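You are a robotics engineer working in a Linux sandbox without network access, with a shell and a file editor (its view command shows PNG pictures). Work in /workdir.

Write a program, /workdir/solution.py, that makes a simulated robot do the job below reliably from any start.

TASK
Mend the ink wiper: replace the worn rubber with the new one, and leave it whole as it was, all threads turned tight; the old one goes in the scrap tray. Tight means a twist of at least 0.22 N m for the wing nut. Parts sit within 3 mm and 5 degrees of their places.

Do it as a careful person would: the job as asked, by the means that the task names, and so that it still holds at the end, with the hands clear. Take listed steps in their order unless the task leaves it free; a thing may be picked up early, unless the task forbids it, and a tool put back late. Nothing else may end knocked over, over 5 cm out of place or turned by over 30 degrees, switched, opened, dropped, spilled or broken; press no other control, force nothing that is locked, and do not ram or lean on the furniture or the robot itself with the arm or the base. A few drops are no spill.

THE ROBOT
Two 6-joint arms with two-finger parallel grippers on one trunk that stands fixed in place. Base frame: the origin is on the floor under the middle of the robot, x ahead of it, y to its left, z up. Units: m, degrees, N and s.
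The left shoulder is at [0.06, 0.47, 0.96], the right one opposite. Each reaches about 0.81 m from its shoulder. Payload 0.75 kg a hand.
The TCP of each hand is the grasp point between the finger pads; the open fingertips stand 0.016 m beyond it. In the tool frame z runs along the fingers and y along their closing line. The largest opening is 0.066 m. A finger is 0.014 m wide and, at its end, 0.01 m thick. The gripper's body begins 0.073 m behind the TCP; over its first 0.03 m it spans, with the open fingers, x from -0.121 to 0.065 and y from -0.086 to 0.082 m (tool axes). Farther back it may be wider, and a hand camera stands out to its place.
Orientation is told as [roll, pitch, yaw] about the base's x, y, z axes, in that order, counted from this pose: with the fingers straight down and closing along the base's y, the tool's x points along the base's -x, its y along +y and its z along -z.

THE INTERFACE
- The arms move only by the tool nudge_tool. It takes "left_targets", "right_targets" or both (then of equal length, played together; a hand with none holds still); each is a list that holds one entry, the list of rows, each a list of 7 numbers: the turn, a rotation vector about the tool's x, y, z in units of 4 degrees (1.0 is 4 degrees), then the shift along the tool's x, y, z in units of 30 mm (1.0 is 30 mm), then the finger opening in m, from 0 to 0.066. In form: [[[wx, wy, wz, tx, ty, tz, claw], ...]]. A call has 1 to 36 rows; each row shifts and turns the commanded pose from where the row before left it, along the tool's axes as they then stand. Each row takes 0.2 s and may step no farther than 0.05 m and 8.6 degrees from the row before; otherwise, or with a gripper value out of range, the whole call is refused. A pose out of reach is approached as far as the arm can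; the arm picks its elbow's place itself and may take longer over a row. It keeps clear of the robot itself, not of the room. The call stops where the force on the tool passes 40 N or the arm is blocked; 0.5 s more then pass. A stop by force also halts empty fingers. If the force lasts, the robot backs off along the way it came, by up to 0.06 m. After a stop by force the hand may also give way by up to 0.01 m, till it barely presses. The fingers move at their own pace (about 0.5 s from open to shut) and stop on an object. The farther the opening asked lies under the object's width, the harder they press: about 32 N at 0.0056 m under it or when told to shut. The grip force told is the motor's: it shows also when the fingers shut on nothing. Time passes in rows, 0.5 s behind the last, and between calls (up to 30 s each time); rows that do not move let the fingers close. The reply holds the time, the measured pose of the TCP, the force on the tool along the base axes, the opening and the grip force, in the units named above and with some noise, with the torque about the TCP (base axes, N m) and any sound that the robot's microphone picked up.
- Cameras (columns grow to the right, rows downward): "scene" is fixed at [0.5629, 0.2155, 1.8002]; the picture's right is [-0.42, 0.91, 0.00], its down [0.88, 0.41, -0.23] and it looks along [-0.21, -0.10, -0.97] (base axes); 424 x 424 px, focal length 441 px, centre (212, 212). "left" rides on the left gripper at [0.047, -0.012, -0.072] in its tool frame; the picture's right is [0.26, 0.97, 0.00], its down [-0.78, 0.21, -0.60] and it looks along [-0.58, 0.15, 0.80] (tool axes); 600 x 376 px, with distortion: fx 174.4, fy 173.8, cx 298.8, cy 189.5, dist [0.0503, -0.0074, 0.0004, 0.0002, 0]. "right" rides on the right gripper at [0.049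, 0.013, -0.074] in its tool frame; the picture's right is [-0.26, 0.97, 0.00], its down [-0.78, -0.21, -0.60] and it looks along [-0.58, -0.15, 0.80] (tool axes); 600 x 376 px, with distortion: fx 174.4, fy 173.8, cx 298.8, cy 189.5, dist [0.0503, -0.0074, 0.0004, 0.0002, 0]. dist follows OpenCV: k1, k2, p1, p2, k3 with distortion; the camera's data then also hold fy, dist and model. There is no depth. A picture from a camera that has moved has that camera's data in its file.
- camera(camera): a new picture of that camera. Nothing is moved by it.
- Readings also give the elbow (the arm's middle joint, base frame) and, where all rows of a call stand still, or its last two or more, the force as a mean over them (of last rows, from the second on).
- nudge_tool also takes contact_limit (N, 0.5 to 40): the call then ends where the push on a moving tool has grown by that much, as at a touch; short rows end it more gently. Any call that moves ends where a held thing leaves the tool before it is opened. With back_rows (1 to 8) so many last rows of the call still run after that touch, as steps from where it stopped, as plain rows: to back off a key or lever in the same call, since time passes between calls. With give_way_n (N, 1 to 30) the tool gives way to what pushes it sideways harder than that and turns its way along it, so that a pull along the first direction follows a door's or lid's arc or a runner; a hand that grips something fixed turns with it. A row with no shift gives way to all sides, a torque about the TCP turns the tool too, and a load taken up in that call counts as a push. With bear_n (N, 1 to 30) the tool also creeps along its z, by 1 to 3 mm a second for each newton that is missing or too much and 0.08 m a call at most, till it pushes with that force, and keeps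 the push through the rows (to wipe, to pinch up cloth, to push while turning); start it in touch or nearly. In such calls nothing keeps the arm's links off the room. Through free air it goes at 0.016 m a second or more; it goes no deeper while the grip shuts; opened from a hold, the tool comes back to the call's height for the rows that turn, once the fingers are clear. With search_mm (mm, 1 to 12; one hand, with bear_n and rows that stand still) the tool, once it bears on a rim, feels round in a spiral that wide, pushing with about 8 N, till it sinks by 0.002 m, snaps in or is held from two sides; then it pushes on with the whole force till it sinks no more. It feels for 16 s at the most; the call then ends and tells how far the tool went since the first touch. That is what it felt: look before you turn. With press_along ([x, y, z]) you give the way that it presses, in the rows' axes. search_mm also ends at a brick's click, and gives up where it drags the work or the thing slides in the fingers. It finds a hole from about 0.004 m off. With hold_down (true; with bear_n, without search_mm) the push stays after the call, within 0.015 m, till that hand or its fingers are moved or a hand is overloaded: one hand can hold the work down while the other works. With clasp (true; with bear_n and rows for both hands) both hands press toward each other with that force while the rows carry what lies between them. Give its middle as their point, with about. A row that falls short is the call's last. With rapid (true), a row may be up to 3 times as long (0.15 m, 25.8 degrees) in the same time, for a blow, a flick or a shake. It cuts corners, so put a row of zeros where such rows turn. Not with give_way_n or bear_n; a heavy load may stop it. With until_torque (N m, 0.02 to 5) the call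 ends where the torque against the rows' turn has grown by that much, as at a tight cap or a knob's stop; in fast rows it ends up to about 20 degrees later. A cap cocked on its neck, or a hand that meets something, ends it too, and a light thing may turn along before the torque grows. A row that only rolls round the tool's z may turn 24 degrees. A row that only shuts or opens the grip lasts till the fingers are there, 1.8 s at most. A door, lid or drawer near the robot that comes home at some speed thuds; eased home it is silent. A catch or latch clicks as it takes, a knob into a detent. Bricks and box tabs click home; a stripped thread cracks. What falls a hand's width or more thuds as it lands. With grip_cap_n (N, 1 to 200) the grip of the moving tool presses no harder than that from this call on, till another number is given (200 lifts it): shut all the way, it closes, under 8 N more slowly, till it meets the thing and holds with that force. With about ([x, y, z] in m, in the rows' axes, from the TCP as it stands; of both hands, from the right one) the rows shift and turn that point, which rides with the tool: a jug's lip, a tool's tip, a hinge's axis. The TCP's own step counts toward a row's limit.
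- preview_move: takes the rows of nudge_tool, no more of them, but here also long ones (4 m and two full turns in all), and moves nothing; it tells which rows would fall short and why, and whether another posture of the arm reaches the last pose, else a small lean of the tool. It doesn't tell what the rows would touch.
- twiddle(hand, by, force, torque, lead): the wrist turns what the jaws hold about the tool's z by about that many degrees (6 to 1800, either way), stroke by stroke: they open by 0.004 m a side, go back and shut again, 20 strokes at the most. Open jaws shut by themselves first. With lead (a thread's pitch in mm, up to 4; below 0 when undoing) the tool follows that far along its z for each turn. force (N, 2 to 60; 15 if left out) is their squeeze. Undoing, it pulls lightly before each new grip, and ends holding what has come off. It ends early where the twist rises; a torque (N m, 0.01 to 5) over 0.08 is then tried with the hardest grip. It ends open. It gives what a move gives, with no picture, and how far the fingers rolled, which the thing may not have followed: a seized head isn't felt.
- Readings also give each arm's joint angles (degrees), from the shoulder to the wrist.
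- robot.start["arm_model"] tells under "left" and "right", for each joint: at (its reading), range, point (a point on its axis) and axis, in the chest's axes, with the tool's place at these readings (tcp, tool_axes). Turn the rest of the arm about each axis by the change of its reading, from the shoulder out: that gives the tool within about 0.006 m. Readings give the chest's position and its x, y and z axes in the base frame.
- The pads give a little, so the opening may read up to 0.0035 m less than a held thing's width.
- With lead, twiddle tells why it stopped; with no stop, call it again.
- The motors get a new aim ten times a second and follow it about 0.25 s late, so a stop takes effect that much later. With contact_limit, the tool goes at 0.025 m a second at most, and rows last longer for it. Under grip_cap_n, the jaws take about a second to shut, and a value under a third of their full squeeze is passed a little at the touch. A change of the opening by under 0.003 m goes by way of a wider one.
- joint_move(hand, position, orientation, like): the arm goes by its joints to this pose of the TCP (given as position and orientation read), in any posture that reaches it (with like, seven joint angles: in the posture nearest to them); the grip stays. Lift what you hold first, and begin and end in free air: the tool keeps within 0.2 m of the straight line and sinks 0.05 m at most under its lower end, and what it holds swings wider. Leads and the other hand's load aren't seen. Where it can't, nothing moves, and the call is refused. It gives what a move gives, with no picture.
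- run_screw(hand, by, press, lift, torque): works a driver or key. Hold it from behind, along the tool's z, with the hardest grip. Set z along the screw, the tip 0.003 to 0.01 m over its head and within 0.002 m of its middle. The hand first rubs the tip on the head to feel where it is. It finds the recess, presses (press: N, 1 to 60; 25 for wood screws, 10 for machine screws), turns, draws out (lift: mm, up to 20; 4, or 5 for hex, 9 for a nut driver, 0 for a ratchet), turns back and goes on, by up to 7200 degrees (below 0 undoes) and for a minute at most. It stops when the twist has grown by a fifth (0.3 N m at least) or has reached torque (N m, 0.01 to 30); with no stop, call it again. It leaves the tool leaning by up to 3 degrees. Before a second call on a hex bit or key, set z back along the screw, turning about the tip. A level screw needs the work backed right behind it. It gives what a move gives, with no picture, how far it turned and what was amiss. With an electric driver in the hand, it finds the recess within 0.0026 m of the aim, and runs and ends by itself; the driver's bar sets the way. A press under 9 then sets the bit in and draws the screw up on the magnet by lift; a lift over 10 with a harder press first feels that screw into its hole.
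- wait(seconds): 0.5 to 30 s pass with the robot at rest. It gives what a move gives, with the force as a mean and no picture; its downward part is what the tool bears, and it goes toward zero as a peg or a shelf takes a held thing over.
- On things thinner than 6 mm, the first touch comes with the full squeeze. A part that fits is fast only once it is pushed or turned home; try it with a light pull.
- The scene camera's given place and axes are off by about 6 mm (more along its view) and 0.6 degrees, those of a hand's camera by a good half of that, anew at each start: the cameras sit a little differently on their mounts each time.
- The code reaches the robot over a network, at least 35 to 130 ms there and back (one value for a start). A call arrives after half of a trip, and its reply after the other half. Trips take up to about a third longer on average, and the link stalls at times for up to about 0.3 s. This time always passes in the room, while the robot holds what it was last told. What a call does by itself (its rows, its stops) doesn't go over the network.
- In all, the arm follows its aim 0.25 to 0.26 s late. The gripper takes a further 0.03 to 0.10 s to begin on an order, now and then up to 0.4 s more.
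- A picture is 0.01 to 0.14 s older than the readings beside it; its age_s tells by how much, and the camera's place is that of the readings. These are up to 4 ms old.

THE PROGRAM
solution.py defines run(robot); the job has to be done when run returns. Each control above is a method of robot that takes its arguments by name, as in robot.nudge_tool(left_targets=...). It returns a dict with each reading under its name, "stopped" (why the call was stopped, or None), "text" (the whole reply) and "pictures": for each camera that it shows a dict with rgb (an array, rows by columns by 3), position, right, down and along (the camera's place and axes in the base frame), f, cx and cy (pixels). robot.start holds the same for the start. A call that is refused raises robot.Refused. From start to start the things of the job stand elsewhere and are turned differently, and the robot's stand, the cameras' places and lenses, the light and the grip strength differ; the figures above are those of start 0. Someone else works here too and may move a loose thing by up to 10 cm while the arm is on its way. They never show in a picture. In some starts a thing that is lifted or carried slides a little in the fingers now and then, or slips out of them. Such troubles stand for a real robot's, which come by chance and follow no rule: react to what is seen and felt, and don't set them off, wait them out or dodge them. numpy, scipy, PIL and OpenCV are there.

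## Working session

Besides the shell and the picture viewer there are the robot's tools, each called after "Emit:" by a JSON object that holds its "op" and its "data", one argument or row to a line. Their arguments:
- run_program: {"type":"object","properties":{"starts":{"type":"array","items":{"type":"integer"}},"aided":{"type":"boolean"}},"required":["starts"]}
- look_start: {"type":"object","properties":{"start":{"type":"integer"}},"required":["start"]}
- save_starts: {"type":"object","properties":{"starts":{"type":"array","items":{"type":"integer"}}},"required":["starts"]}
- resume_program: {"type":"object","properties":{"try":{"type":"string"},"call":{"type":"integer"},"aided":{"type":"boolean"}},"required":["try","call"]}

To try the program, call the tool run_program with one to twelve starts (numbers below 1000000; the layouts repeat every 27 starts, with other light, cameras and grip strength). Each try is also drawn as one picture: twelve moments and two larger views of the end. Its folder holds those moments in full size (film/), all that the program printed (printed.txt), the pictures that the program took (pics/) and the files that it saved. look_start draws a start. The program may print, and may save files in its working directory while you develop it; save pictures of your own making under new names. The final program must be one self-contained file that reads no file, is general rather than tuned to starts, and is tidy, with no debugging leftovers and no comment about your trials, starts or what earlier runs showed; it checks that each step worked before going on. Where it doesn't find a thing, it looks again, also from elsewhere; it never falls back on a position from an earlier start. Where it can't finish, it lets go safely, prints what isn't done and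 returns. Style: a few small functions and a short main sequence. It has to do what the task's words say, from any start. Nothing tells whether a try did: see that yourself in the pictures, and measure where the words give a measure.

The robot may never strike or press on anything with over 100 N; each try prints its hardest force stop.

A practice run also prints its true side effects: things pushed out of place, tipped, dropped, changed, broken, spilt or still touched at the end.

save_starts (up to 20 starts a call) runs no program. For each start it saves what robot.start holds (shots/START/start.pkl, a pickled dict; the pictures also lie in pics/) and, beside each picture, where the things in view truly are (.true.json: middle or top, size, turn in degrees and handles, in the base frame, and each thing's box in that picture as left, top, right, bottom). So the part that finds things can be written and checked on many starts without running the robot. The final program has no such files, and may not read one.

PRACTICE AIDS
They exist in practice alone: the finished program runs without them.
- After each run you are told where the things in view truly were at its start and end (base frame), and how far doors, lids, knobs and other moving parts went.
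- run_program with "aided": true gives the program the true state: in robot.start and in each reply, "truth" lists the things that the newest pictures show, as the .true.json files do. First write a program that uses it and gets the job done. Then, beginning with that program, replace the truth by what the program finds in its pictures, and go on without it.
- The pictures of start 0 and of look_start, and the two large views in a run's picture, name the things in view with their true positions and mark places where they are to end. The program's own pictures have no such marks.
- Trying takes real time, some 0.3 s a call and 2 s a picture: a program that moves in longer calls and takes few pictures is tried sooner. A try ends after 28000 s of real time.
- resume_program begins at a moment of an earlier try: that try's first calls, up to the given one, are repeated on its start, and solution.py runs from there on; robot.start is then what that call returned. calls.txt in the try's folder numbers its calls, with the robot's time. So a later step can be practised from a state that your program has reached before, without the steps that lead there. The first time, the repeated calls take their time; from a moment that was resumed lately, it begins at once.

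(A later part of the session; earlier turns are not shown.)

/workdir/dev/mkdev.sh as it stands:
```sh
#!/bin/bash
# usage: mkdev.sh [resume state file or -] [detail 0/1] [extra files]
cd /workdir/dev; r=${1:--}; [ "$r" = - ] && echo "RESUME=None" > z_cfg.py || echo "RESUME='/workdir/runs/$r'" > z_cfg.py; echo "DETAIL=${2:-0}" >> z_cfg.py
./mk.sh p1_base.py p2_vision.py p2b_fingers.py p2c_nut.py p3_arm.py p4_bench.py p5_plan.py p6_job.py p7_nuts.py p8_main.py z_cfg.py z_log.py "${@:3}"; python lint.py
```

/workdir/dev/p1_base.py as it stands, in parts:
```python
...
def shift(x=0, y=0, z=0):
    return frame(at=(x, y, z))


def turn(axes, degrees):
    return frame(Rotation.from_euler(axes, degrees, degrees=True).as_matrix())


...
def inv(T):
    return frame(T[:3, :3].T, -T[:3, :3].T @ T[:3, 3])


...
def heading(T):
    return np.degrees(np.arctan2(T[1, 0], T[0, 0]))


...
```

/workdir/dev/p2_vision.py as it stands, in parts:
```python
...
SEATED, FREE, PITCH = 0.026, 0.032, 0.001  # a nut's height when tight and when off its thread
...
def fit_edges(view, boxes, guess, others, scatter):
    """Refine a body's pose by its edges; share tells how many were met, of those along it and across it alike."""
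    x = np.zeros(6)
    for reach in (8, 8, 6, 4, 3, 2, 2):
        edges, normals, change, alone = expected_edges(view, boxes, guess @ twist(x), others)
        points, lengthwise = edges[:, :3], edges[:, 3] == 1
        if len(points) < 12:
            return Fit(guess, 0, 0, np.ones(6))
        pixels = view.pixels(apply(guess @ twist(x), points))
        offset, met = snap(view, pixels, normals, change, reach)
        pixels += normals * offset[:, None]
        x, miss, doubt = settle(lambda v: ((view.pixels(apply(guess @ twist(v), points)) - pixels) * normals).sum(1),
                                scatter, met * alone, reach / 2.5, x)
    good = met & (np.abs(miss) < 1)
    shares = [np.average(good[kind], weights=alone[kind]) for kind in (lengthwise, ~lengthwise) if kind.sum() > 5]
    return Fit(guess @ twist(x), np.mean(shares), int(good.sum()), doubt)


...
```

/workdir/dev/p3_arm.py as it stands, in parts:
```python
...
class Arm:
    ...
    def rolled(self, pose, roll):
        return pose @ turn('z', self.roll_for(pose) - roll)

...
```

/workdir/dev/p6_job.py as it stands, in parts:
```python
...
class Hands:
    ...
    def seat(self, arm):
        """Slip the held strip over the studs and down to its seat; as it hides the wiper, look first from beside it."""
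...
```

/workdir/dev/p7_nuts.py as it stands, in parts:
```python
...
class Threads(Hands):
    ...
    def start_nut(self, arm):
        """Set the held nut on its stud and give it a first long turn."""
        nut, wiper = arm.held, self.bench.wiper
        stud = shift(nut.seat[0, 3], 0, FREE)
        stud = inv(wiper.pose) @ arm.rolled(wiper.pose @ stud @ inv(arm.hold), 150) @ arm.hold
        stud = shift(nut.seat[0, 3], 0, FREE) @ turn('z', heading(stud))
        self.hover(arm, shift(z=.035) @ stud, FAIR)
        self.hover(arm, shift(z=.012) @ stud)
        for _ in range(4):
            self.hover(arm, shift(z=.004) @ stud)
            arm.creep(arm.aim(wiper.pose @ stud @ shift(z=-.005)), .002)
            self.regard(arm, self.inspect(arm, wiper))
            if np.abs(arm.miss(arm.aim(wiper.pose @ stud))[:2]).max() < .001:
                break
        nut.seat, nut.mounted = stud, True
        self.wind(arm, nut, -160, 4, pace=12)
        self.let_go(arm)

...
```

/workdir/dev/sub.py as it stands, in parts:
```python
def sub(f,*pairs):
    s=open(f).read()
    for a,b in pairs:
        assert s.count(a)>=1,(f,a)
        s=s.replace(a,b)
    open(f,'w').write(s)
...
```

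```bash
cd /workdir/dev && cat p8_main.py z_log.py; cat sub.py; cat an46.py
```

```text
# ---------------------------------------------------------------- the repair


class Job(Threads):
    """The steps of the repair; each may be begun again after a mishap."""

    def bring(self, part, done, park=False):
        """Move a part toward its end, or with park out of the way, leg by leg till it is seen to be done."""
        for _ in range(8):
            if not self.holds(part):
                self.examine(part)
                if done():
                    return
                leg = next_leg(self.bench, self.arms, part, park)
                self.take(leg.arm, part, leg.grip)
            if self.holds(part):
                leg = next_leg(self.bench, self.arms, part, park)
                if not leg.last:
                    self.lay(leg.arm, leg.goal)
                else:
                    (self.scrap if part is self.bench.worn else self.start_nut if part.boxes is NUT else self.seat)(leg.arm)
                if not self.holds(part) and done():
                    return
        raise Trouble(f'the {part.name} does not get to its place')

    def put_by(self, part):
        if part.boxes is NUT and part.mounted:
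            self.unscrew(part)
        self.bring(part, lambda: self.bench.apart(part, .02 if part is self.bench.new else .004), park=True)

    def throw_out(self, part):
        self.bring(part, self.bench.scrapped)

    def fit(self, part):
        self.bring(part, lambda: part.mounted)

    def fasten(self, nut):
        if nut.mounted and nut.seat[2, 3] > SEATED + .002:
            self.unscrew(nut)
        if not nut.mounted:
            self.fit(nut)
        self.run_down(nut)
        self.tighten(nut)

    def free_hands(self):
        """After a mishap, open the fingers unless they still carry something, and raise them."""
        for arm in self.arms:
            if arm.held and not arm.held.mounted:
                arm.held.pose = flat(arm.pose @ arm.hold, BENCH)
            if not arm.held or arm.held.mounted or arm.width < .015:
                arm.grip(arm.opening or min(max(arm.width + SLACK, .02), OPEN))
            if arm.pose[2, 3] < CRUISE - .01:
                arm.creep(shift(z=.024) @ arm.pose, .004)
                arm.go(arm.toward(arm.pose, max(CRUISE, arm.pose[2, 3])), pace=.015)

    def set_down(self):
        """Lay down what a hand still carries."""
        if arm := self.holder:
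            part = arm.held
            self.lay(arm, part.pose if part.seat is None else next_leg(self.bench, self.arms, part, True).goal)

    def lower(self):
        """As a last resort, let what a hand still carries down where it is."""
        if arm := self.holder:
            arm.creep(shift(z=BENCH + TIP - arm.pose[2, 3]) @ arm.pose)
            self.let_go(arm)

    def persist(self, step, part, cost=None):
        """Do a step on a part after a fresh look and with the wiper at hand; after a mishap, begin it again."""
        for attempt in range(10):
            try:
                if attempt:
                    self.free_hands()
                    if attempt % 2 == 0 or not self.holds(part):
                        self.set_down()
                self.survey(self.bench.wiper, part)
                if cost and not self.holder:
                    self.shift_wiper(cost)
                step(part)
                for arm in self.arms:
                    arm.snags.clear()
                return
            except (Trouble, self.robot.Refused) as trouble:
                print('Beginning again:', trouble)
                for arm in self.arms:
                    arm.snags.append(arm.pose)
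        raise Trouble(f'the work on the {part.name} keeps failing')

    def withdraw(self):
        """Let go of everything and take the hands away."""
        for action in (self.free_hands, self.set_down, self.lower, self.free_hands, self.retire):
            try:
                action()
            except (Trouble, self.robot.Refused) as trouble:
                print('While withdrawing:', trouble)


def run(robot):
    job = Job(robot)
    bench, arms = job.bench, job.arms
    steps = [*((job.put_by, nut) for nut in bench.nuts), (job.put_by, bench.bar), (job.throw_out, bench.worn),
             (job.fit, bench.new), (job.fit, bench.bar), *((job.fasten, nut) for nut in bench.nuts)]
    try:
        job.survey(bench.wiper, bench.tray, bench.new)
        home = bench.wiper.pose
        if not bench.apart(bench.new, .02):
            job.persist(job.put_by, bench.new)
        while steps:
            parts = list(dict.fromkeys(part for _, part in steps))
            job.persist(*steps[0], lambda poses: station_cost(bench, arms, parts, poses))
            steps.pop(0)
        job.persist(job.examine, bench.wiper, lambda poses: np.array([200 * gap(p, home) + angle(p, home) / 4 for p in poses]))
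        print('The wiper is mended.')
    except (Trouble, robot.Refused) as trouble:
        print(f'Stopped: {trouble}. Not done:', ', '.join(f'{step.__name__} {part.name}' for step, part in steps))
    job.withdraw()
# ---- development logging (not part of the final program)
import pickle, functools, time as _time, traceback
np.set_printoptions(suppress=True,linewidth=220,precision=1)
LOG=open('log.txt','w'); DEPTH=[0]; J=[None]; SHOTS=[]; SENDS=[]; CALLS=[0]; TRUTH={}; LAST=[None]; CLOCK=[0]
def six(T): return np.r_[T[:3,3]*1000,np.degrees(rotvec(T))].round(1)
def log(*a): LOG.write(f'{CLOCK[0]:4.0f} c{CALLS[0]:<4d}'+' '*DEPTH[0]+' '.join(map(str,a))+'\n'); LOG.flush()
def nm(x): return x.side if isinstance(x,Arm) else x.name+('' if x.boxes is not NUT else str(int(x.seat[0,3]>0))) if isinstance(x,Part) else f'g{x.cost:.1f}' if isinstance(x,Grip) else str(x) if isinstance(x,(int,float,bool)) else getattr(x,'__name__','')
def tpose(t):
    dy={'wiper handle':None,'worn rubber':.0115,'new rubber':.0115}.get(t['name'],0)
    return shift(*t['centre'])@turn('z',t['yaw'])@shift(y=dy or 0)
def trs(*names): return ' '.join(f"{t['name'].split()[0]}{(np.array(t['centre'])*1000).round(1)}y{t.get('yaw')}t{t.get('tilt')}" for n in names for t in TRUTH.get(n,[]))
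class Spy:
    def __init__(s,r): s.r=r; s.start=SAVED['start'] if RESUME else r.start; s.Refused=r.Refused
    def __getattr__(s,k):
        f=getattr(s.r,k)
        def g(**kw):
            CALLS[0]+=1; rep=f(**kw); LAST[0]=rep; CLOCK[0]=rep.get('t',CLOCK[0])
            if rep.get('truth'):
                for n in {t['name'] for t in rep['truth']}: TRUTH[n]=[t for t in rep['truth'] if t['name']==n]
            if rep.get('stopped'): log('STOP',rep['stopped'][:110])
            for l in rep.get('text','').split('\n'):
                if 'sound' in l or 'heard' in l: log('SOUND',l[:100])
            return rep
        return g
def traced(cls,name,after=None,before=True):
    f=getattr(cls,name)
    @functools.wraps(f)
    def g(self,*a,**k):
        if before: log(name,*[nm(x) for x in a]); DEPTH[0]+=1
        try: r=f(self,*a,**k)
        except Trouble as e:
            if not getattr(e,'told',0): log('TROUBLE',e); e.told=1
            raise
        finally: DEPTH[0]-=before
        if after: log(name,'->',after(self,r,*a))
        return r
    setattr(cls,name,g)
for n in 'survey take lay scrap seat examine unscrew start_nut run_down tighten approach free_hands'.split(): traced(Job,n)
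_persist=Job.persist
def persist(self,step,part,cost=None):
    J[0]=self; STEP[0]+=1
    if RESUME and STEP[0]<SAVED['step']: return
    if RESUME and STEP[0]==SAVED['step']:
        for p,d in zip(self.bench.parts,SAVED['parts']): p.__dict__.update(d)
        for a,d in zip(self.arms,SAVED['arms']): a.__dict__.update(d)
        self.bench.edge=SAVED['edge']; CALLS[0]=SAVED['call']
    pickle.dump(dict(step=STEP[0],call=CALLS[0],edge=self.bench.edge,first=FIRST,start={k:v for k,v in self.robot.start.items() if k!='truth'},parts=[{k:getattr(p,k) for k in('pose','seat','mounted','tight')} for p in self.bench.parts],arms=[{k:getattr(a,k) for k in('skew','offset','bias','mount','adrift','anchored','calibrated','command','opening','q','read','width')} for a in self.arms]),open(f'state{CALLS[0]}.pkl','wb'))
    log('=====',step.__name__,nm(part)); return _persist(self,step,part,cost)
Job.persist=persist
STEP=[0]; FIRST=[]; SAVED=pickle.load(open(RESUME,'rb')) if RESUME else None
_survey=Job.survey
def survey(self,*s):
    if RESUME and not STEP[0]:
        for p,q in zip(self.bench.parts,SAVED['first']): p.pose=q
    else: _survey(self,*s)
    if not FIRST: FIRST.extend(p.pose for p in self.bench.parts)
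Job.survey=survey
def plain(x): return [plain(y) for y in x] if isinstance(x,(list,tuple)) else {k:plain(v) for k,v in x.items()} if isinstance(x,dict) else x
FIT=[None]
_fe,_fn=fit_edges,fit_nut
def fit_edges(*a,**k): f=_fe(*a,**k); FIT.append(f); return f
def fit_nut(*a,**k): f=_fn(*a,**k); FIT.append(f); return f
def best():
    fs=[f for f in FIT if f]; FIT.clear()
    if not fs: return ''
    f=max(fs,key=lambda f:f.share*f.count); return f's{f.share:.2f} n{f.count:.0f} k{len(fs)}'+('' if f.doubt is None else f' d{(f.doubt[:3]*1000).round(2).tolist()}')
_locate=Bench.locate
def locate(self,view,part,others,*a):
    FIT.clear(); SHOTS[-1]['fits'].append(('locate',part.name,self.shape(part),part.pose,others,view.pose))
    try: p=_locate(self,view,part,others,*a)
    except Trouble: log('locate failed',nm(part),best()); raise
    SHOTS[-1]['found'].append((self.shape(part),p,view.pose)); log('locate',nm(part),six(inv(part.pose)@p),best(),*([six(p)[[0,1,2,5]],trs(part.name)] if part is not self.wiper else [])); return p
Bench.locate=locate
_regard=Job.regard
def regard(self,arm,view):
    FIT.clear(); h=arm.hold; SHOTS[-1]['fits'].append(('regard',arm.held.name,self.bench.shape(arm.held),arm.pose@h,self.others(arm,arm.held),view.pose))
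    try: _regard(self,arm,view)
    finally:
        SHOTS[-1]['found'].append((self.bench.shape(arm.held),arm.pose@arm.hold,view.pose))
        log('regard',six(inv(h)@arm.hold),best(),'rel',six(inv(self.bench.wiper.pose)@arm.pose@arm.hold),'true',rel(arm.held))
Job.regard=regard
def rel(part):
    if 'wiper handle' not in TRUTH or part.name not in TRUTH: return ''
    w=TRUTH['wiper handle'][0]; W=shift(*w['centre'][:2],BENCH)@turn('z',w['yaw'])@shift(y=-.02375)
    return ' '.join(f"{six(inv(W)@tpose(t))[[0,1,2,5]]}t{t['tilt']}" for t in TRUTH[part.name])
traced(Job,'size_up',lambda s,r,arm,nut,d: f'{six(nut.seat)[[2,5]]} fit z {(FIT[-1].pose[2,3]-BENCH)*1000:.1f} s{FIT[-1].share:.2f} true {rel(nut)}',False)
traced(Job,'wind',lambda s,r,arm,nut,*a: f'{r} roll {arm.roll:.0f} z {nut.seat[2,3]*1000:.1f} w{arm.width*1000:.1f} T{arm.reply[arm.side+"_torque"][2]} F{arm.reply[arm.side+"_wrist_force"]}',False)
traced(Job,'close_on',lambda s,r,arm,*a: f'w{arm.width*1000:.1f}',False) if 0 else None
traced(Job,'comes_off',lambda s,r,arm,nut: f'{r} {six(inv(s.bench.wiper.pose)@nut.pose)} true {rel(nut)}',False)
traced(Job,'check_seat',lambda s,r,arm,p: f'{p.mounted} {six(inv(s.bench.wiper.pose)@p.pose)} true {rel(p)}',False)
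traced(Job,'let_go',lambda s,r,arm: '',False)
_let=Job.let_go
def let_go(self,arm):
    log('release lead',round(arm.roll-np.degrees(arm.command[5]),2),'T',arm.reply[arm.side+'_torque'][2],'F',arm.reply[arm.side+'_wrist_force'],'w',arm.width); _let.__wrapped__(self,arm)
Job.let_go=let_go
_close=Job.close_on
def close_on(self,arm,part,width):
    try: _close(self,arm,part,width)
    finally:
        if not (part.boxes is NUT and part.mounted and width>.01 and arm.held): log('closed',f'w{arm.width*1000:.1f}',six(inv(self.bench.place(part))@arm.pose)[:3])
Job.close_on=close_on
_creep=Arm.creep
def creep(self,target,pace=.003):
    z=self.pose[2,3]; r=_creep(self,target,pace); log('creep',f'{(z-BENCH)*1000:.1f}>{(self.pose[2,3]-BENCH)*1000:.1f} of {(target[2,3]-BENCH)*1000:.1f}','TOUCH' if r else '',(self.miss(target)*(1000,1000,57)).round(1),f'tilt{np.degrees(np.arccos(min(1,self.pose[:3,2]@target[:3,2]))):.1f} b{np.degrees(self.bias[1:3]).round(2).tolist()}'); return r
Arm.creep=creep
_look=Arm.look
def look(self):
    v=_look(self); SHOTS.append(dict(call=CALLS[0],side=self.side,tool=self.pose,mount=self.mount,width=self.width,fits=[],found=[],truth=LAST[0].get('truth'))); return v
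Arm.look=look
traced(Arm,'calibrate',lambda s,r: f'{s.calibrated}',False)
_wl=wiper_leg
def wiper_leg(bench,arms,cost):
    r=_wl(bench,arms,cost)
    if r: log('wiper_leg',nm(r.arm),nm(r.grip),six(inv(bench.wiper.pose)@r.goal))
    return r
_nl=next_leg
def next_leg(bench,arms,part,park=False):
    r=_nl(bench,arms,part,park); log('leg',nm(r.arm),nm(r.grip),six(r.goal)[[0,1,2,5]],r.last); return r
_upd=Bench.update
def update(self,view,parts):
    old=[p.pose for p in parts]; m=_upd(self,view,parts)
    for p,o in zip(parts,old):
        if p.pose is not o: log('update',nm(p),six(p.pose)[[0,1,2,5]],trs(p.name))
    if m: log('missing',*map(nm,m))
    return m
Bench.update=update
_send=Arm.send
def send(self,commands,opening=None,**o):
    r=_send(self,commands,opening,**o); import sys
    SENDS.append(dict(call=CALLS[0],t=CLOCK[0],by=sys._getframe(1).f_code.co_name,side=self.side,command=self.command,q=self.q,J=self.forward(self.q)[1],F=self.reply[self.side+'_wrist_force'],T=self.reply[self.side+'_torque'],load=self.load,sag=self.sag(self.q),bias=self.bias.copy(),z=self.pose[2,3],held=self.held.name if self.held else ''))
    if DETAIL and self.pose[2,3]<BENCH+.065 and J[0]:
        import sys; w=TRUTH['wiper handle'][0]
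        log('  .',sys._getframe(1).f_code.co_name,((self.pose[:3,3]-(0,0,BENCH))*1000).round(1),'lean',(self.pose[:2,2]*57.3).round(1),f'r{self.roll:.0f} w{self.width*1000:.0f} lead',np.degrees(self.command-self.q).round(2).tolist(),'F',self.reply[self.side+'_wrist_force'],'W',(np.array(w['centre'])*1000).round(1),w['yaw'],w['tilt'])
    return r
Arm.send=send
_run=run
def run(robot):
    t=_time.time()
    try: _run(Spy(robot))
    except KeyboardInterrupt: pass
    except Exception: log(traceback.format_exc()[-900:]); print('crashed')
    log('END real',round(_time.time()-t)); pickle.dump(plain(SHOTS),open('shots.pkl','wb')); pickle.dump(SENDS,open('sends.pkl','wb'))
def sub(f,*pairs):
    s=open(f).read()
    for a,b in pairs:
        assert s.count(a)>=1,(f,a)
        s=s.replace(a,b)
    open(f,'w').write(s)
def between(f,a,b,new):
    s=open(f).read(); i=s.index(a); j=s.index(b,i) if b else len(s)
    open(f,'w').write(s[:i]+new+s[j:])
import sys; sys.argv=['x','023_start21']
exec(open('/workdir/dev/show.py').read())
for c in (735,737):
    s=[x for x in S if x['call']==c][0]; v=getview(s); _,_,boxes,guess,others,vp=s['fits'][0]; v.pose=vp; boxes=B(boxes); others=[(B(b),p) for b,p in others]
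    others[-1]=(HELD_NUT,others[-1][1])
    for dx in (0,-.005,.005):
        f=fit_edges(v,boxes,guess@shift(dx),others,FAIR); print(c,six(inv(guess)@f.pose),f.share,f.count,f.doubt[:3]*1000)
    p,m=search(v,boxes,guess,.025,12); print('search',six(inv(guess)@p),m)
```

```bash
cd /workdir/dev && python an46.py; cat show2.py; python show2.py 23_21:735 23_21:737; grep -n "c73[0-9] " /workdir/runs/023_start21/log.txt | cut -c1-230
```

```text
735 [ 0.13  0.53 -0.13 -1.07 -0.51  0.63] 0.6459706583132764 181 [0.23 0.12 0.34]
735 [ 0.12  0.53 -0.13 -1.07 -0.51  0.63] 0.6459706583132764 181 [0.23 0.12 0.34]
735 [ 5.03  0.57 -0.1  -1.09 -0.52  0.62] 0.8770053475935828 164 [9.99 0.17 0.39]
search [1. 1. 0. 0. 0. 0.] 0.42408611796366896
737 [-6.38 -0.65  0.28 -0.23  0.01 -0.07] 0.7910009528107919 188 [0.23 0.1  0.26]
737 [-6.39 -0.65  0.28 -0.23  0.01 -0.07] 0.7910009528107919 188 [0.23 0.1  0.26]
737 [ 4.53 -0.63  0.3  -0.15 -0.1  -0.01] 0.6356033452807646 142 [0.64 0.11 0.3 ]
search [-1. -1.  0.  0.  0.  0.] 0.38977349181430815
import sys,subprocess,cv2,numpy as np
ims=[]
for a in sys.argv[1:]:
    r,c=a.split(':'); n,s=r.split('_'); subprocess.run(['python','show.py',f'{int(n):03d}_start{s}',c],check=True); im=cv2.imread('a.png'); cv2.putText(im,r,(90,25),0,.8,(0,255,255),2); ims.append(cv2.resize(im,None,fx=.8,fy=.8,interpolation=cv2.INTER_AREA))
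cols=min(len(ims),2 if len(ims)<5 else 3)
while len(ims)%cols: ims.append(ims[0]*0)
cv2.imwrite('a.png',np.vstack([np.hstack(ims[i:i+cols]) for i in range(0,len(ims),cols)]))
267: 895 c731  creep 24.3>33.9 of 34.3  [-0.4 -0.2 -0.1] tilt0.1 b[-0.32, -0.17]
268: 895 c732  regard [ 1.2  0.4  0.  -0.  -0.  -0.6] s0.86 n832 k1 rel [-169.4  207.1    9.8   -0.    -0.5   70. ] true [-167.3  210.1   20.    70. ]t2 [178.3 -72.6   9.   69. ]t0
269: 895 c732 leg left g0.0 [395.8  43.1 782.3 158. ] True
270: 895 c732 start_nut left
271: 905 c735  locate wiper [ 5.5  0.6 -0.1 -1.  -0.4  0.6] s0.87 n146 k4 d[0.85, 0.13, 0.36]
272: 905 c735  regard [ 0.1  0.   0.  -0.  -0.   0. ] s0.84 n813 k1 rel [ -57.9   -0.5   71.     1.     1.1 -102.1] true [ -52.6    1.1   80.  -102. ]t1 [178.3 -72.6   9.   69. ]t0
273: 908 c737  locate failed wiper s0.48 n121 k4 d[0.95, 0.08, 0.22]
274: 908 c737  TROUBLE the wiper is not where it was
275: 908 c737 free_hands
276: 911 c739 leg left g0.0 [539.6 225.  750.    0. ] False
277: 911 c739 lay left 
```

View /workdir/dev/a.png

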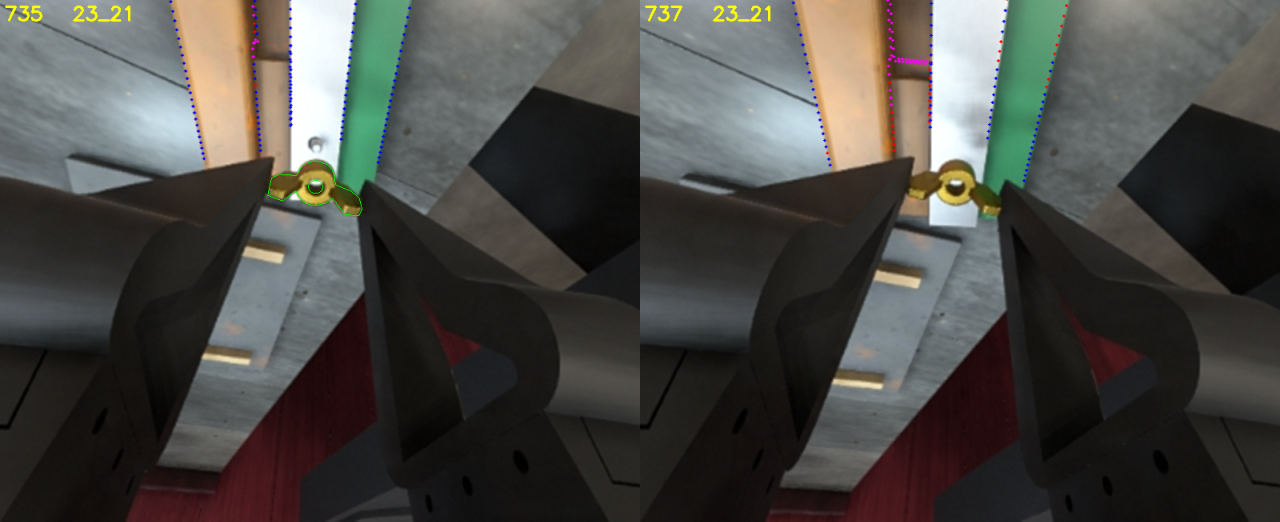

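```bash
cd /workdir/dev && python - <<'E'
from sub import *
sub('p2_vision.py',("    shares = [np.average(good[kind], weights=alone[kind]) for kind in (lengthwise, ~lengthwise) if kind.sum() > 5]\n",
"    shares = [np.average(good[kind], weights=alone[kind]) if kind.sum() > 5 else .3 for kind in (lengthwise, ~lengthwise)]\n"))
sub('p7_nuts.py',('''        """Set the held nut on its stud and give it a first long turn."""
        nut, wiper = arm.held, self.bench.wiper
        stud = shift(nut.seat[0, 3], 0, FREE)
        stud = inv(wiper.pose) @ arm.rolled(wiper.pose @ stud @ inv(arm.hold), 150) @ arm.hold
        stud = shift(nut.seat[0, 3], 0, FREE) @ turn('z', heading(stud))
''','''        """Set the held nut on its stud, with the wiper's end in the camera's sight, and give it a first long turn."""
        nut, wiper = arm.held, self.bench.wiper
        stud = shift(nut.seat[0, 3], 0, FREE)
        tools = (inv(wiper.pose) @ arm.rolled(wiper.pose @ stud @ inv(arm.hold), roll) for roll in (150, 110, 70))
        stud = stud @ turn('z', heading(next(t for t in tools if t[0, 0] * np.sign(stud[0, 3]) > -.8) @ arm.hold))
'''))
E
./mkdev.sh - 0; grep -n "tighten" -A28 /workdir/runs/023_start21/log.txt | cut -c1-200 | grep -E "release|closed|tighten"; ls /workdir/runs/023_start21 /workdir/runs/023_start21/film
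```

```text
undefined set()
unused [] []
347:1181 c946 tighten wing nut0
356-1212 c970  closed w3.1 [-0.4  0.6 25.1]
357-1226 c985  release lead 2.92 T 0.43 F [0.0, -1.6, 22.5] w 0.0034
371-1278 c1034 closed w32.3 [ 2.2 -0.6 20.6]
437:1610 c1284tighten wing nut1
446-1644 c1311 closed w3.2 [ 0.3  0.1 24.1]
447-1659 c1327 release lead 2.84 T 0.48 F [1.8, 2.3, 20.1] w 0.0033
460-1700 c1355 closed w25.0 [10.1 -0.4 35.7]
465-1717 c1373 release lead -0.37 T -0.04 F [-1.3, -2.5, 8.2] w 0.025
/workdir/runs/023_start21:
calls.txt
film
film.png
log.txt
pics
printed.txt
sends.pkl
shots.pkl
solution.py
state1335.pkl
state243.pkl
state385.pkl
state447.pkl
state5.pkl
state562.pkl
state618.pkl
state685.pkl
state993.pkl

/workdir/runs/023_start21/film:
00_0s.png
01_44s.png
02_124s.png
03_201s.png
04_315s.png
05_456s.png
06_646s.png
07_778s.png
08_938s.png
09_1157s.png
10_1525s.png
11_1739s.png
```

Emit:
{"op": "run_program", "data": {
  "starts": [0,8,5,12,2,7,15,26],
  "aided": true
}}

```text
start 0: the program ran to its end; ended at 1911 s after 1454 calls; force stops 0; side effects: none; picture: runs/026_start0/film.png
truly, at the start (base frame, m): wiper handle middle [0.492, 0.048, 0.767], turned -92.0 degrees; new rubber middle [0.415, 0.43, 0.771], turned -156.0 degrees; clamp bar middle [0.469, 0.049, 0.772], turned -92.0 degrees; wing nut middle [0.471, 0.104, 0.785], turned -92.0 degrees; wing nut middle [0.467, -0.006, 0.785], turned -92.0 degrees; worn rubber middle [0.458, 0.05, 0.764], turned -92.0 degrees; tray top [0.466, -0.15, 0.754], turned -83.0 degrees; scrap tray middle [0.466, -0.15, 0.765], turned -83.0 degrees; spares board middle [0.417, 0.368, 0.759], turned -93.0 degrees
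truly, at the end (base frame, m): wiper handle middle [0.495, 0.056, 0.767], turned -92.0 degrees; new rubber middle [0.459, 0.057, 0.764], turned -92.0 degrees; clamp bar middle [0.471, 0.057, 0.772], turned -92.0 degrees; wing nut middle [0.473, 0.111, 0.785], turned -172.0 degrees; wing nut middle [0.47, 0.001, 0.785], turned 25.0 degrees; worn rubber middle [0.488, -0.155, 0.758], turned 8.0 degrees; tray top [0.478, -0.156, 0.754], turned -82.0 degrees; cardboard sheet middle [0.425, -0.49, 0.752], turned -90.0 degrees; spares board middle [0.417, 0.368, 0.759], turned -93.0 degrees; bottle cap middle [0.604, -0.503, 0.89], turned -162.0 degrees; rubber band middle [0.536, -0.513, 0.752], turned -90.0 degrees; masking tape wad middle [0.544, -0.529, 0.759], turned -138.0 degrees; rubber band middle [0.508, -0.331, 0.751], turned -90.0 degrees; ink bottle middle [0.604, -0.503, 0.822], turned -162.0 degrees; cloth scrap middle [0.576, 0.508, 0.751]; jar lid middle [0.614, -0.376, 0.813], turned -90.0 degrees
Beginning again: the wiper is not where it was
Beginning again: the scrap tray is not where it was
Beginning again: the scrap tray is not where it was
Beginning again: there is no way to move the worn rubber
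The wiper is mended.

start 8: the program ran to its end; ended at 1512 s after 1218 calls; force stops 0; side effects: none; picture: runs/026_start8/film.png
truly, at the start (base frame, m): wiper handle middle [0.434, -0.041, 0.767], turned -48.0 degrees; new rubber middle [0.369, 0.295, 0.772], turned 89.0 degrees; clamp bar middle [0.417, -0.057, 0.772], turned -48.0 degrees; wing nut middle [0.38, -0.016, 0.785], turned -48.0 degrees; wing nut middle [0.454, -0.098, 0.785], turned -48.0 degrees; worn rubber middle [0.408, -0.065, 0.764], turned -48.0 degrees; tray top [0.338, -0.272, 0.754], turned -93.0 degrees; scrap tray middle [0.338, -0.272, 0.765], turned -93.0 degrees; spares board middle [0.342, 0.217, 0.759], turned -85.0 degrees; rubber band middle [0.409, -0.431, 0.751], turned -90.0 degrees; cord offcut middle [0.461, -0.432, 0.752]; jar lid middle [0.514, -0.476, 0.813], turned -90.0 degrees; pigment jar middle [0.514, -0.476, 0.784], turned -90.0 degrees; rubber band middle [0.439, -0.5, 0.755], turned -90.0 degrees; rubber band middle [0.438, -0.499, 0.751], turned -90.0 degrees; rubber band middle [0.432, -0.501, 0.752], turned -90.0 degrees
truly, at the end (base frame, m): wiper handle middle [0.432, -0.043, 0.767], turned -47.0 degrees; new rubber middle [0.407, -0.067, 0.764], turned -47.0 degrees; clamp bar middle [0.415, -0.058, 0.772], turned -47.0 degrees; wing nut middle [0.377, -0.019, 0.785], turned -102.0 degrees; wing nut middle [0.452, -0.099, 0.785], turned 60.0 degrees; worn rubber middle [0.337, -0.275, 0.758], turned -5.0 degrees; tray top [0.338, -0.272, 0.754], turned -93.0 degrees; cardboard sheet middle [0.325, -0.59, 0.752], turned -90.0 degrees; bottle cap middle [0.504, -0.603, 0.89], turned -162.0 degrees; masking tape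 wad middle [0.382, -0.565, 0.758], turned -115.0 degrees; rubber band middle [0.409, -0.431, 0.751], turned -90.0 degrees; rubber band middle [0.43, -0.505, 0.754], turned -90.0 degrees; rubber band middle [0.432, -0.501, 0.752], turned -90.0 degrees; rubber band middle [0.439, -0.5, 0.755], turned -90.0 degrees; rubber band middle [0.438, -0.499, 0.751], turned -90.0 degrees; cardboard disc middle [0.433, -0.56, 0.751], turned -90.0 degrees
The wiper is mended.

start 5: the program ran to its end; ended at 721 s after 538 calls; force stops 0; side effects: none; picture: runs/026_start5/film.png
truly, at the start (base frame, m): wiper handle middle [0.568, 0.133, 0.767], turned -88.0 degrees; new rubber middle [0.444, 0.167, 0.754], turned 103.0 degrees; clamp bar middle [0.545, 0.132, 0.772], turned -88.0 degrees; wing nut middle [0.543, 0.187, 0.785], turned -88.0 degrees; wing nut middle [0.547, 0.078, 0.785], turned -88.0 degrees; worn rubber middle [0.533, 0.132, 0.764], turned -88.0 degrees; tray top [0.515, -0.12, 0.754], turned -95.0 degrees; spares board middle [0.487, 0.402, 0.759], turned -93.0 degrees; cloth scrap middle [0.626, 0.558, 0.751]; flowered cloth middle [0.743, 0.462, 0.753]; foam offcut middle [0.735, 0.394, 0.752]; scrap tray middle [0.515, -0.12, 0.765], turned -95.0 degrees
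truly, at the end (base frame, m): wiper handle middle [0.583, 0.235, 0.767], turned -114.0 degrees; new rubber middle [0.444, 0.167, 0.754], turned 103.0 degrees; clamp bar middle [0.488, 0.011, 0.754], turned 149.0 degrees; wing nut middle [0.513, 0.368, 0.767], turned -1.0 degrees; wing nut middle [0.452, 0.414, 0.767], turned 44.0 degrees; worn rubber middle [0.551, 0.249, 0.764], turned -114.0 degrees; tray top [0.515, -0.12, 0.754], turned -95.0 degrees; cardboard sheet middle [0.475, -0.44, 0.752], turned -90.0 degrees; spares board middle [0.487, 0.402, 0.759], turned -93.0 degrees; masking tape wad middle [0.532, -0.415, 0.758], turned -115.0 degrees; bottle cap middle [0.654, -0.453, 0.89], turned -162.0 degrees; masking tape wad middle [0.594, -0.479, 0.759], turned -138.0 degrees; cardboard disc middle [0.583, -0.41, 0.751], turned -90.0 degrees
Beginning again: there is no way to move the worn rubber
Beginning again: there is no way to move the worn rubber
Beginning again: there is no way to move the worn rubber
Beginning again: there is no way to move the worn rubber
Beginning again: there is no way to move the worn rubber
Beginning again: there is no way to move the worn rubber
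Beginning again: there is no way to move the worn rubber
Beginning again: there is no way to move the worn rubber
Beginning again: there is no way to move the worn rubber
Beginning again: there is no way to move the worn rubber
Stopped: the work on the worn rubber keeps failing. Not done: throw_out worn rubber, fit new rubber, fit clamp bar, fasten wing nut, fasten wing nut

start 12: the program ran to its end; ended at 947 s after 692 calls; force stops 0; side effects: none; picture: runs/026_start12/film.png
truly, at the start (base frame, m): wiper handle middle [0.435, -0.047, 0.767], turned -43.0 degrees; new rubber middle [0.288, 0.116, 0.764], turned 91.0 degrees; clamp bar middle [0.42, -0.064, 0.772], turned -43.0 degrees; wing nut middle [0.379, -0.027, 0.785], turned -43.0 degrees; wing nut middle [0.46, -0.101, 0.785], turned -43.0 degrees; worn rubber middle [0.412, -0.073, 0.764], turned -43.0 degrees; tray top [0.416, -0.328, 0.754], turned -81.0 degrees; scrap tray middle [0.416, -0.328, 0.765], turned -81.0 degrees; spares board middle [0.368, 0.217, 0.759], turned -93.0 degrees; rubber band middle [0.459, -0.481, 0.751], turned -90.0 degrees; cord offcut middle [0.511, -0.482, 0.752]
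truly, at the end (base frame, m): wiper handle middle [0.433, -0.054, 0.767], turned -43.0 degrees; new rubber middle [0.41, -0.08, 0.764], turned -43.0 degrees; clamp bar middle [0.55, -0.211, 0.754], turned -74.0 degrees; wing nut middle [0.413, -0.213, 0.759], turned 2.0 degrees; wing nut middle [0.325, -0.213, 0.759], turned 1.0 degrees; worn rubber middle [0.414, -0.329, 0.758], turned -171.0 degrees; tray top [0.416, -0.328, 0.754], turned -81.0 degrees; cardboard sheet middle [0.375, -0.64, 0.752], turned -90.0 degrees; masking tape wad middle [0.432, -0.615, 0.758], turned -115.0 degrees; rubber band middle [0.459, -0.481, 0.751], turned -90.0 degrees; scrap tray middle [0.416, -0.328, 0.765], turned -81.0 degrees; rubber band middle [0.48, -0.555, 0.754], turned -90.0 degrees; rubber band middle [0.482, -0.551, 0.752], turned -90.0 degrees; rubber band middle [0.489, -0.55, 0.755], turned -90.0 degrees; rubber band middle [0.488, -0.549, 0.751], turned -90.0 degrees; bottle cap middle [0.554, -0.653, 0.89], turned -162.0 degrees
Beginning again: something holds the right hand back
Beginning again: something holds the right hand back
Beginning again: the right arm was stopped: stopped in row 5 (right hand): the held thing left the tool; the commanded pose is now the measured one
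Beginning again: the wiper is not where it was
Beginning again: there is no way to move the new rubber
Beginning again: the wiper is not where it was
Beginning again: there is no way to move the new rubber
Beginning again: the wiper is not where it was
Beginning again: there is no way to move the new rubber
Beginning again: the wiper is not where it was
Stopped: the work on the new rubber keeps failing. Not done: fit new rubber, fit clamp bar, fasten wing nut, fasten wing nut
While withdrawing: there is no way to move the new rubber

start 2: the program ran to its end; ended at 132 s after 113 calls; force stops 0; side effects: none; picture: runs/026_start2/film.png
truly, at the start (base frame, m): wiper handle middle [0.485, 0.014, 0.767], turned -114.0 degrees; new rubber middle [0.527, 0.165, 0.761], turned 179.0 degrees; clamp bar middle [0.463, 0.024, 0.772], turned -114.0 degrees; wing nut middle [0.486, 0.074, 0.785], turned -114.0 degrees; wing nut middle [0.441, -0.026, 0.785], turned -114.0 degrees; worn rubber middle [0.453, 0.029, 0.764], turned -114.0 degrees; tray top [0.481, -0.182, 0.754], turned -81.0 degrees; spares board middle [0.432, 0.28, 0.759], turned -89.0 degrees; scrap tray middle [0.481, -0.182, 0.765], turned -81.0 degrees
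truly, at the end (base frame, m): wiper handle middle [0.485, 0.014, 0.767], turned -114.0 degrees; new rubber middle [0.526, 0.164, 0.76], turned 179.0 degrees; clamp bar middle [0.463, 0.024, 0.772], turned -114.0 degrees; wing nut middle [0.486, 0.074, 0.785], turned -114.0 degrees; wing nut middle [0.441, -0.026, 0.785], turned -114.0 degrees; worn rubber middle [0.453, 0.029, 0.764], turned -114.0 degrees; tray top [0.481, -0.182, 0.754], turned -81.0 degrees; cardboard sheet middle [0.425, -0.54, 0.752], turned -90.0 degrees; masking tape wad middle [0.482, -0.515, 0.758], turned -115.0 degrees; bottle cap middle [0.604, -0.553, 0.89], turned -162.0 degrees; cardboard disc middle [0.533, -0.51, 0.751], turned -90.0 degrees; rubber band middle [0.536, -0.563, 0.752], turned -90.0 degrees; rubber band middle [0.508, -0.381, 0.751], turned -90.0 degrees; masking tape wad middle [0.544, -0.579, 0.759], turned -138.0 degrees; ink bottle middle [0.604, -0.553, 0.822], turned -162.0 degrees; spares board middle [0.432, 0.28, 0.759], turned -89.0 degrees
Beginning again: there is no way to move the new rubber
Beginning again: there is no way to move the new rubber
Beginning again: there is no way to move the new rubber
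Beginning again: there is no way to move the new rubber
Beginning again: there is no way to move the new rubber
Beginning again: there is no way to move the new rubber
Beginning again: there is no way to move the new rubber
Beginning again: there is no way to move the new rubber
Beginning again: there is no way to move the new rubber
Beginning again: there is no way to move the new rubber
Stopped: the work on the new rubber keeps failing. Not done: put_by wing nut, put_by wing nut, put_by clamp bar, throw_out worn rubber, fit new rubber, fit clamp bar, fasten wing nut, fasten wing nut
While withdrawing: there is no way to move the new rubber

start 7: the program ran to its end; ended at 974 s after 677 calls; force stops 0; side effects: sq bar on the floor; picture: runs/026_start7/film.png
truly, at the start (base frame, m): wiper handle middle [0.503, 0.075, 0.767], turned -103.0 degrees; new rubber middle [0.51, 0.34, 0.77], turned 22.0 degrees; clamp bar middle [0.48, 0.08, 0.772], turned -103.0 degrees; wing nut middle [0.492, 0.134, 0.785], turned -103.0 degrees; wing nut middle [0.467, 0.027, 0.785], turned -103.0 degrees; worn rubber middle [0.468, 0.083, 0.764], turned -103.0 degrees; tray top [0.59, -0.094, 0.754], turned -89.0 degrees; scrap tray middle [0.59, -0.094, 0.765], turned -89.0 degrees; spares board middle [0.549, 0.382, 0.759], turned -107.0 degrees; rubber band middle [0.609, -0.281, 0.751], turned -90.0 degrees
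truly, at the end (base frame, m): wiper handle middle [0.424, 0.142, 0.767], turned -21.0 degrees; new rubber middle [0.51, 0.34, 0.77], turned 22.0 degrees; clamp bar middle [0.357, 0.32, 0.004], turned 75.0 degrees; wing nut middle [0.517, 0.431, 0.767], turned 3.0 degrees; wing nut middle [0.473, 0.23, 0.759], turned 3.0 degrees; worn rubber middle [0.412, 0.11, 0.764], turned -21.0 degrees; tray top [0.59, -0.094, 0.754], turned -89.0 degrees; cardboard sheet middle [0.525, -0.44, 0.752], turned -90.0 degrees; spares board middle [0.549, 0.382, 0.759], turned -107.0 degrees
Beginning again: the clamp bar is not where it was
Beginning again: the clamp bar is not where it was
Beginning again: the clamp bar is not where it was
Beginning again: the clamp bar is not where it was
Beginning again: the clamp bar is not where it was
Beginning again: the clamp bar is not where it was
Beginning again: the clamp bar is not where it was
Beginning again: the clamp bar is not where it was
Beginning again: the clamp bar is not where it was
Beginning again: the clamp bar is not where it was
Stopped: the work on the clamp bar keeps failing. Not done: put_by clamp bar, throw_out worn rubber, fit new rubber, fit clamp bar, fasten wing nut, fasten wing nut

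start 15: the program ran to its end; ended at 1534 s after 1178 calls; force stops 0; side effects: none; picture: runs/026_start15/film.png
truly, at the start (base frame, m): wiper handle middle [0.476, -0.076, 0.767], turned -106.0 degrees; new rubber middle [0.411, 0.22, 0.768], turned -121.0 degrees; clamp bar middle [0.454, -0.07, 0.772], turned -106.0 degrees; wing nut middle [0.469, -0.017, 0.785], turned -106.0 degrees; wing nut middle [0.439, -0.123, 0.785], turned -106.0 degrees; worn rubber middle [0.443, -0.067, 0.764], turned -106.0 degrees; tray top [0.43, -0.28, 0.754], turned -107.0 degrees; spares board middle [0.365, 0.225, 0.759], turned -94.0 degrees; scrap tray middle [0.43, -0.28, 0.765], turned -107.0 degrees; rubber band middle [0.458, -0.431, 0.751], turned -90.0 degrees; cord offcut middle [0.511, -0.432, 0.752]; jar lid middle [0.564, -0.476, 0.813], turned -90.0 degrees; foam offcut middle [0.635, 0.244, 0.752]; pigment jar middle [0.564, -0.476, 0.784], turned -90.0 degrees; rubber band middle [0.489, -0.5, 0.755], turned -90.0 degrees; rubber band middle [0.482, -0.501, 0.752], turned -90.0 degrees
truly, at the end (base frame, m): wiper handle middle [0.48, -0.083, 0.767], turned -109.0 degrees; new rubber middle [0.446, -0.072, 0.764], turned -109.0 degrees; clamp bar middle [0.457, -0.076, 0.772], turned -109.0 degrees; wing nut middle [0.475, -0.023, 0.785], turned 60.0 degrees; wing nut middle [0.44, -0.128, 0.785], turned 66.0 degrees; worn rubber middle [0.429, -0.281, 0.758], turned 163.0 degrees; tray top [0.43, -0.28, 0.754], turned -107.0 degrees; cardboard sheet middle [0.375, -0.59, 0.752], turned -90.0 degrees; masking tape wad middle [0.432, -0.565, 0.758], turned -115.0 degrees; bottle cap middle [0.554, -0.603, 0.89], turned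 -162.0 degrees; rubber band middle [0.48, -0.505, 0.754], turned -90.0 degrees; rubber band middle [0.458, -0.431, 0.751], turned -90.0 degrees; rubber band middle [0.482, -0.501, 0.752], turned -90.0 degrees; rubber band middle [0.489, -0.5, 0.755], turned -90.0 degrees; cardboard disc middle [0.483, -0.56, 0.751], turned -90.0 degrees; rubber band middle [0.488, -0.499, 0.751], turned -90.0 degrees
The wiper is mended.

start 26: the program ran to its end; ended at 1515 s after 1197 calls; force stops 0; side effects: none; picture: runs/026_start26/film.png
truly, at the start (base frame, m): wiper handle middle [0.505, -0.136, 0.767], turned -120.0 degrees; new rubber middle [0.402, 0.089, 0.772], turned -105.0 degrees; clamp bar middle [0.485, -0.125, 0.772], turned -120.0 degrees; wing nut middle [0.512, -0.077, 0.785], turned -120.0 degrees; wing nut middle [0.457, -0.172, 0.785], turned -120.0 degrees; worn rubber middle [0.475, -0.119, 0.764], turned -120.0 degrees; tray top [0.429, -0.32, 0.754], turned -97.0 degrees; spares board middle [0.37, 0.161, 0.759], turned -85.0 degrees; scrap tray middle [0.429, -0.32, 0.765], turned -97.0 degrees; foam offcut middle [0.635, 0.194, 0.752]; rubber band middle [0.459, -0.481, 0.751], turned -90.0 degrees; flowered cloth middle [0.643, 0.262, 0.753]; cord offcut middle [0.511, -0.482, 0.752]; cloth scrap middle [0.526, 0.358, 0.751]; jar lid middle [0.564, -0.526, 0.813], turned -90.0 degrees; rubber band middle [0.489, -0.55, 0.755], turned -90.0 degrees
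truly, at the end (base frame, m): wiper handle middle [0.5, -0.133, 0.767], turned -120.0 degrees; new rubber middle [0.469, -0.116, 0.764], turned -120.0 degrees; clamp bar middle [0.48, -0.121, 0.772], turned -120.0 degrees; wing nut middle [0.507, -0.074, 0.785], turned 43.0 degrees; wing nut middle [0.452, -0.169, 0.785], turned -146.0 degrees; worn rubber middle [0.427, -0.319, 0.758], turned -8.0 degrees; tray top [0.429, -0.32, 0.754], turned -97.0 degrees; cardboard sheet middle [0.375, -0.64, 0.752], turned -90.0 degrees; masking tape wad middle [0.432, -0.615, 0.758], turned -115.0 degrees; rubber band middle [0.459, -0.481, 0.751], turned -90.0 degrees; bottle cap middle [0.554, -0.653, 0.89], turned -162.0 degrees; rubber band middle [0.48, -0.555, 0.754], turned -90.0 degrees; rubber band middle [0.482, -0.551, 0.752], turned -90.0 degrees; rubber band middle [0.489, -0.55, 0.755], turned -90.0 degrees; rubber band middle [0.488, -0.549, 0.751], turned -90.0 degrees; cardboard disc middle [0.483, -0.61, 0.751], turned -90.0 degrees
The wiper is mended.
```

```bash
cd /workdir/runs; grep -n "=====" 026_start7/log.txt | tail -2; awk '/===== put_by clamp/{f=1} f' 026_start7/log.txt | cut -c1-200 | head -60
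```

```text
77: 253 c216 ===== put_by wing nut1
138: 466 c383 ===== put_by clamp bar
 466 c383 ===== put_by clamp bar
 466 c383 survey wiper clamp bar
 473 c387 examine clamp bar
 480 c389  locate wiper [-0.6  0.3 -1.3 -0.1 -0.3  0.6] s0.88 n582 k2 d[0.08, 0.11, 0.24]
 480 c389 leg left g0.0 [358.9 315.  750.   75. ] False
 480 c389 take left clamp bar g0.0
 486 c391  locate wiper [-0.1  0.1  0.8  0.2  0.2 -0.1] s0.89 n356 k2 d[0.1, 0.14, 0.25]
 489 c393  locate wiper [0.5 0.2 0.1 0.4 0.  0.2] s0.91 n332 k2 d[0.1, 0.11, 0.17]
 498 c404  creep 56.4>34.8 of 34.8  [0.  0.3 0.1] tilt0.6 b[0.13, -0.07]
 500 c406  closed w25.1 [-6.9 -0.4 16.7]
 506 c414  creep 34.7>55.7 of 55.7  [ 0.1 -0.6  0.2] tilt0.6 b[-0.38, 0.08]
 506 c415  regard [ 0.8 -0.4  0.2  0.6  0.1  0.3] s0.97 n127 k4 d[0.17, 0.11, 0.26] rel [ 0.4  0.1 39.1  0.9  0.6  0. ] true [ 0.1  1.3 44.   1. ]t1
 506 c415 leg left g0.0 [358.9 315.  750.   75. ] False
 506 c415 lay left 
 523 c426  creep 30.3>4.5 of 4.5  [ 0.5 -0.5  0.1] tilt0.1 b[-0.1, 0.05]
 523 c426  release lead -0.42 T -0.06 F [0.6, -0.6, 1.3] w 0.0251
 525 c428  SOUND heard: thud
 528 c432  creep 4.2>19.6 of 20.2  [ 1.5 -0.8 -0. ] tilt0.4 b[-0.07, 0.03]
 529 c434  locate failed clamp bar s0.38 n40 k40 d[0.8, 0.55, 0.86]
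 529 c434  TROUBLE the clamp bar is not where it was
 529 c434 free_hands
 544 c442  creep 64.9>89.6 of 88.9  [-1.2  0.6 -0. ] tilt0.4 b[-0.03, -0.11]
 546 c445 survey wiper clamp bar
 554 c449  missing clamp bar
 558 c451  missing clamp bar
 566 c455  missing clamp bar
 572 c459  missing clamp bar
 578 c463  missing clamp bar
 578 c463 examine clamp bar
 586 c467  locate failed clamp bar s0.18 n15 k40 d[1.26, 2.83, 4.51]
 586 c467  TROUBLE the clamp bar is not where it was
 586 c467 free_hands
 598 c471 survey wiper clamp bar
 601 c474  missing clamp bar
 605 c476  missing clamp bar
 613 c480  missing clamp bar
 619 c484  missing clamp bar
 625 c488  missing clamp bar
 625 c488 examine clamp bar
 632 c492  locate failed clamp bar s0.07 n22 k40 d[1.71, 2.22, 6.46]
 632 c492  TROUBLE the clamp bar is not where it was
 632 c492 free_hands
 642 c496 survey wiper clamp bar
 645 c499  missing clamp bar
 649 c501  missing clamp bar
 657 c505  missing clamp bar
 664 c509  missing clamp bar
 669 c513  missing clamp bar
 669 c513 examine clamp bar
 677 c517  locate failed clamp bar s0.19 n16 k40 d[1.18, 2.13, 6.74]
 677 c517  TROUBLE the clamp bar is not where it was
 677 c517 free_hands
 686 c521 survey wiper clamp bar
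 690 c524  missing clamp bar
 694 c526  missing clamp bar
 702 c530  missing clamp bar
 708 c534  missing clamp bar
 713 c538  missing clamp bar
 713 c538 examine clamp bar
 721 c542  locate failed clamp bar s0.19 n17 k40 d[1.22, 2.11, 6.58]
```

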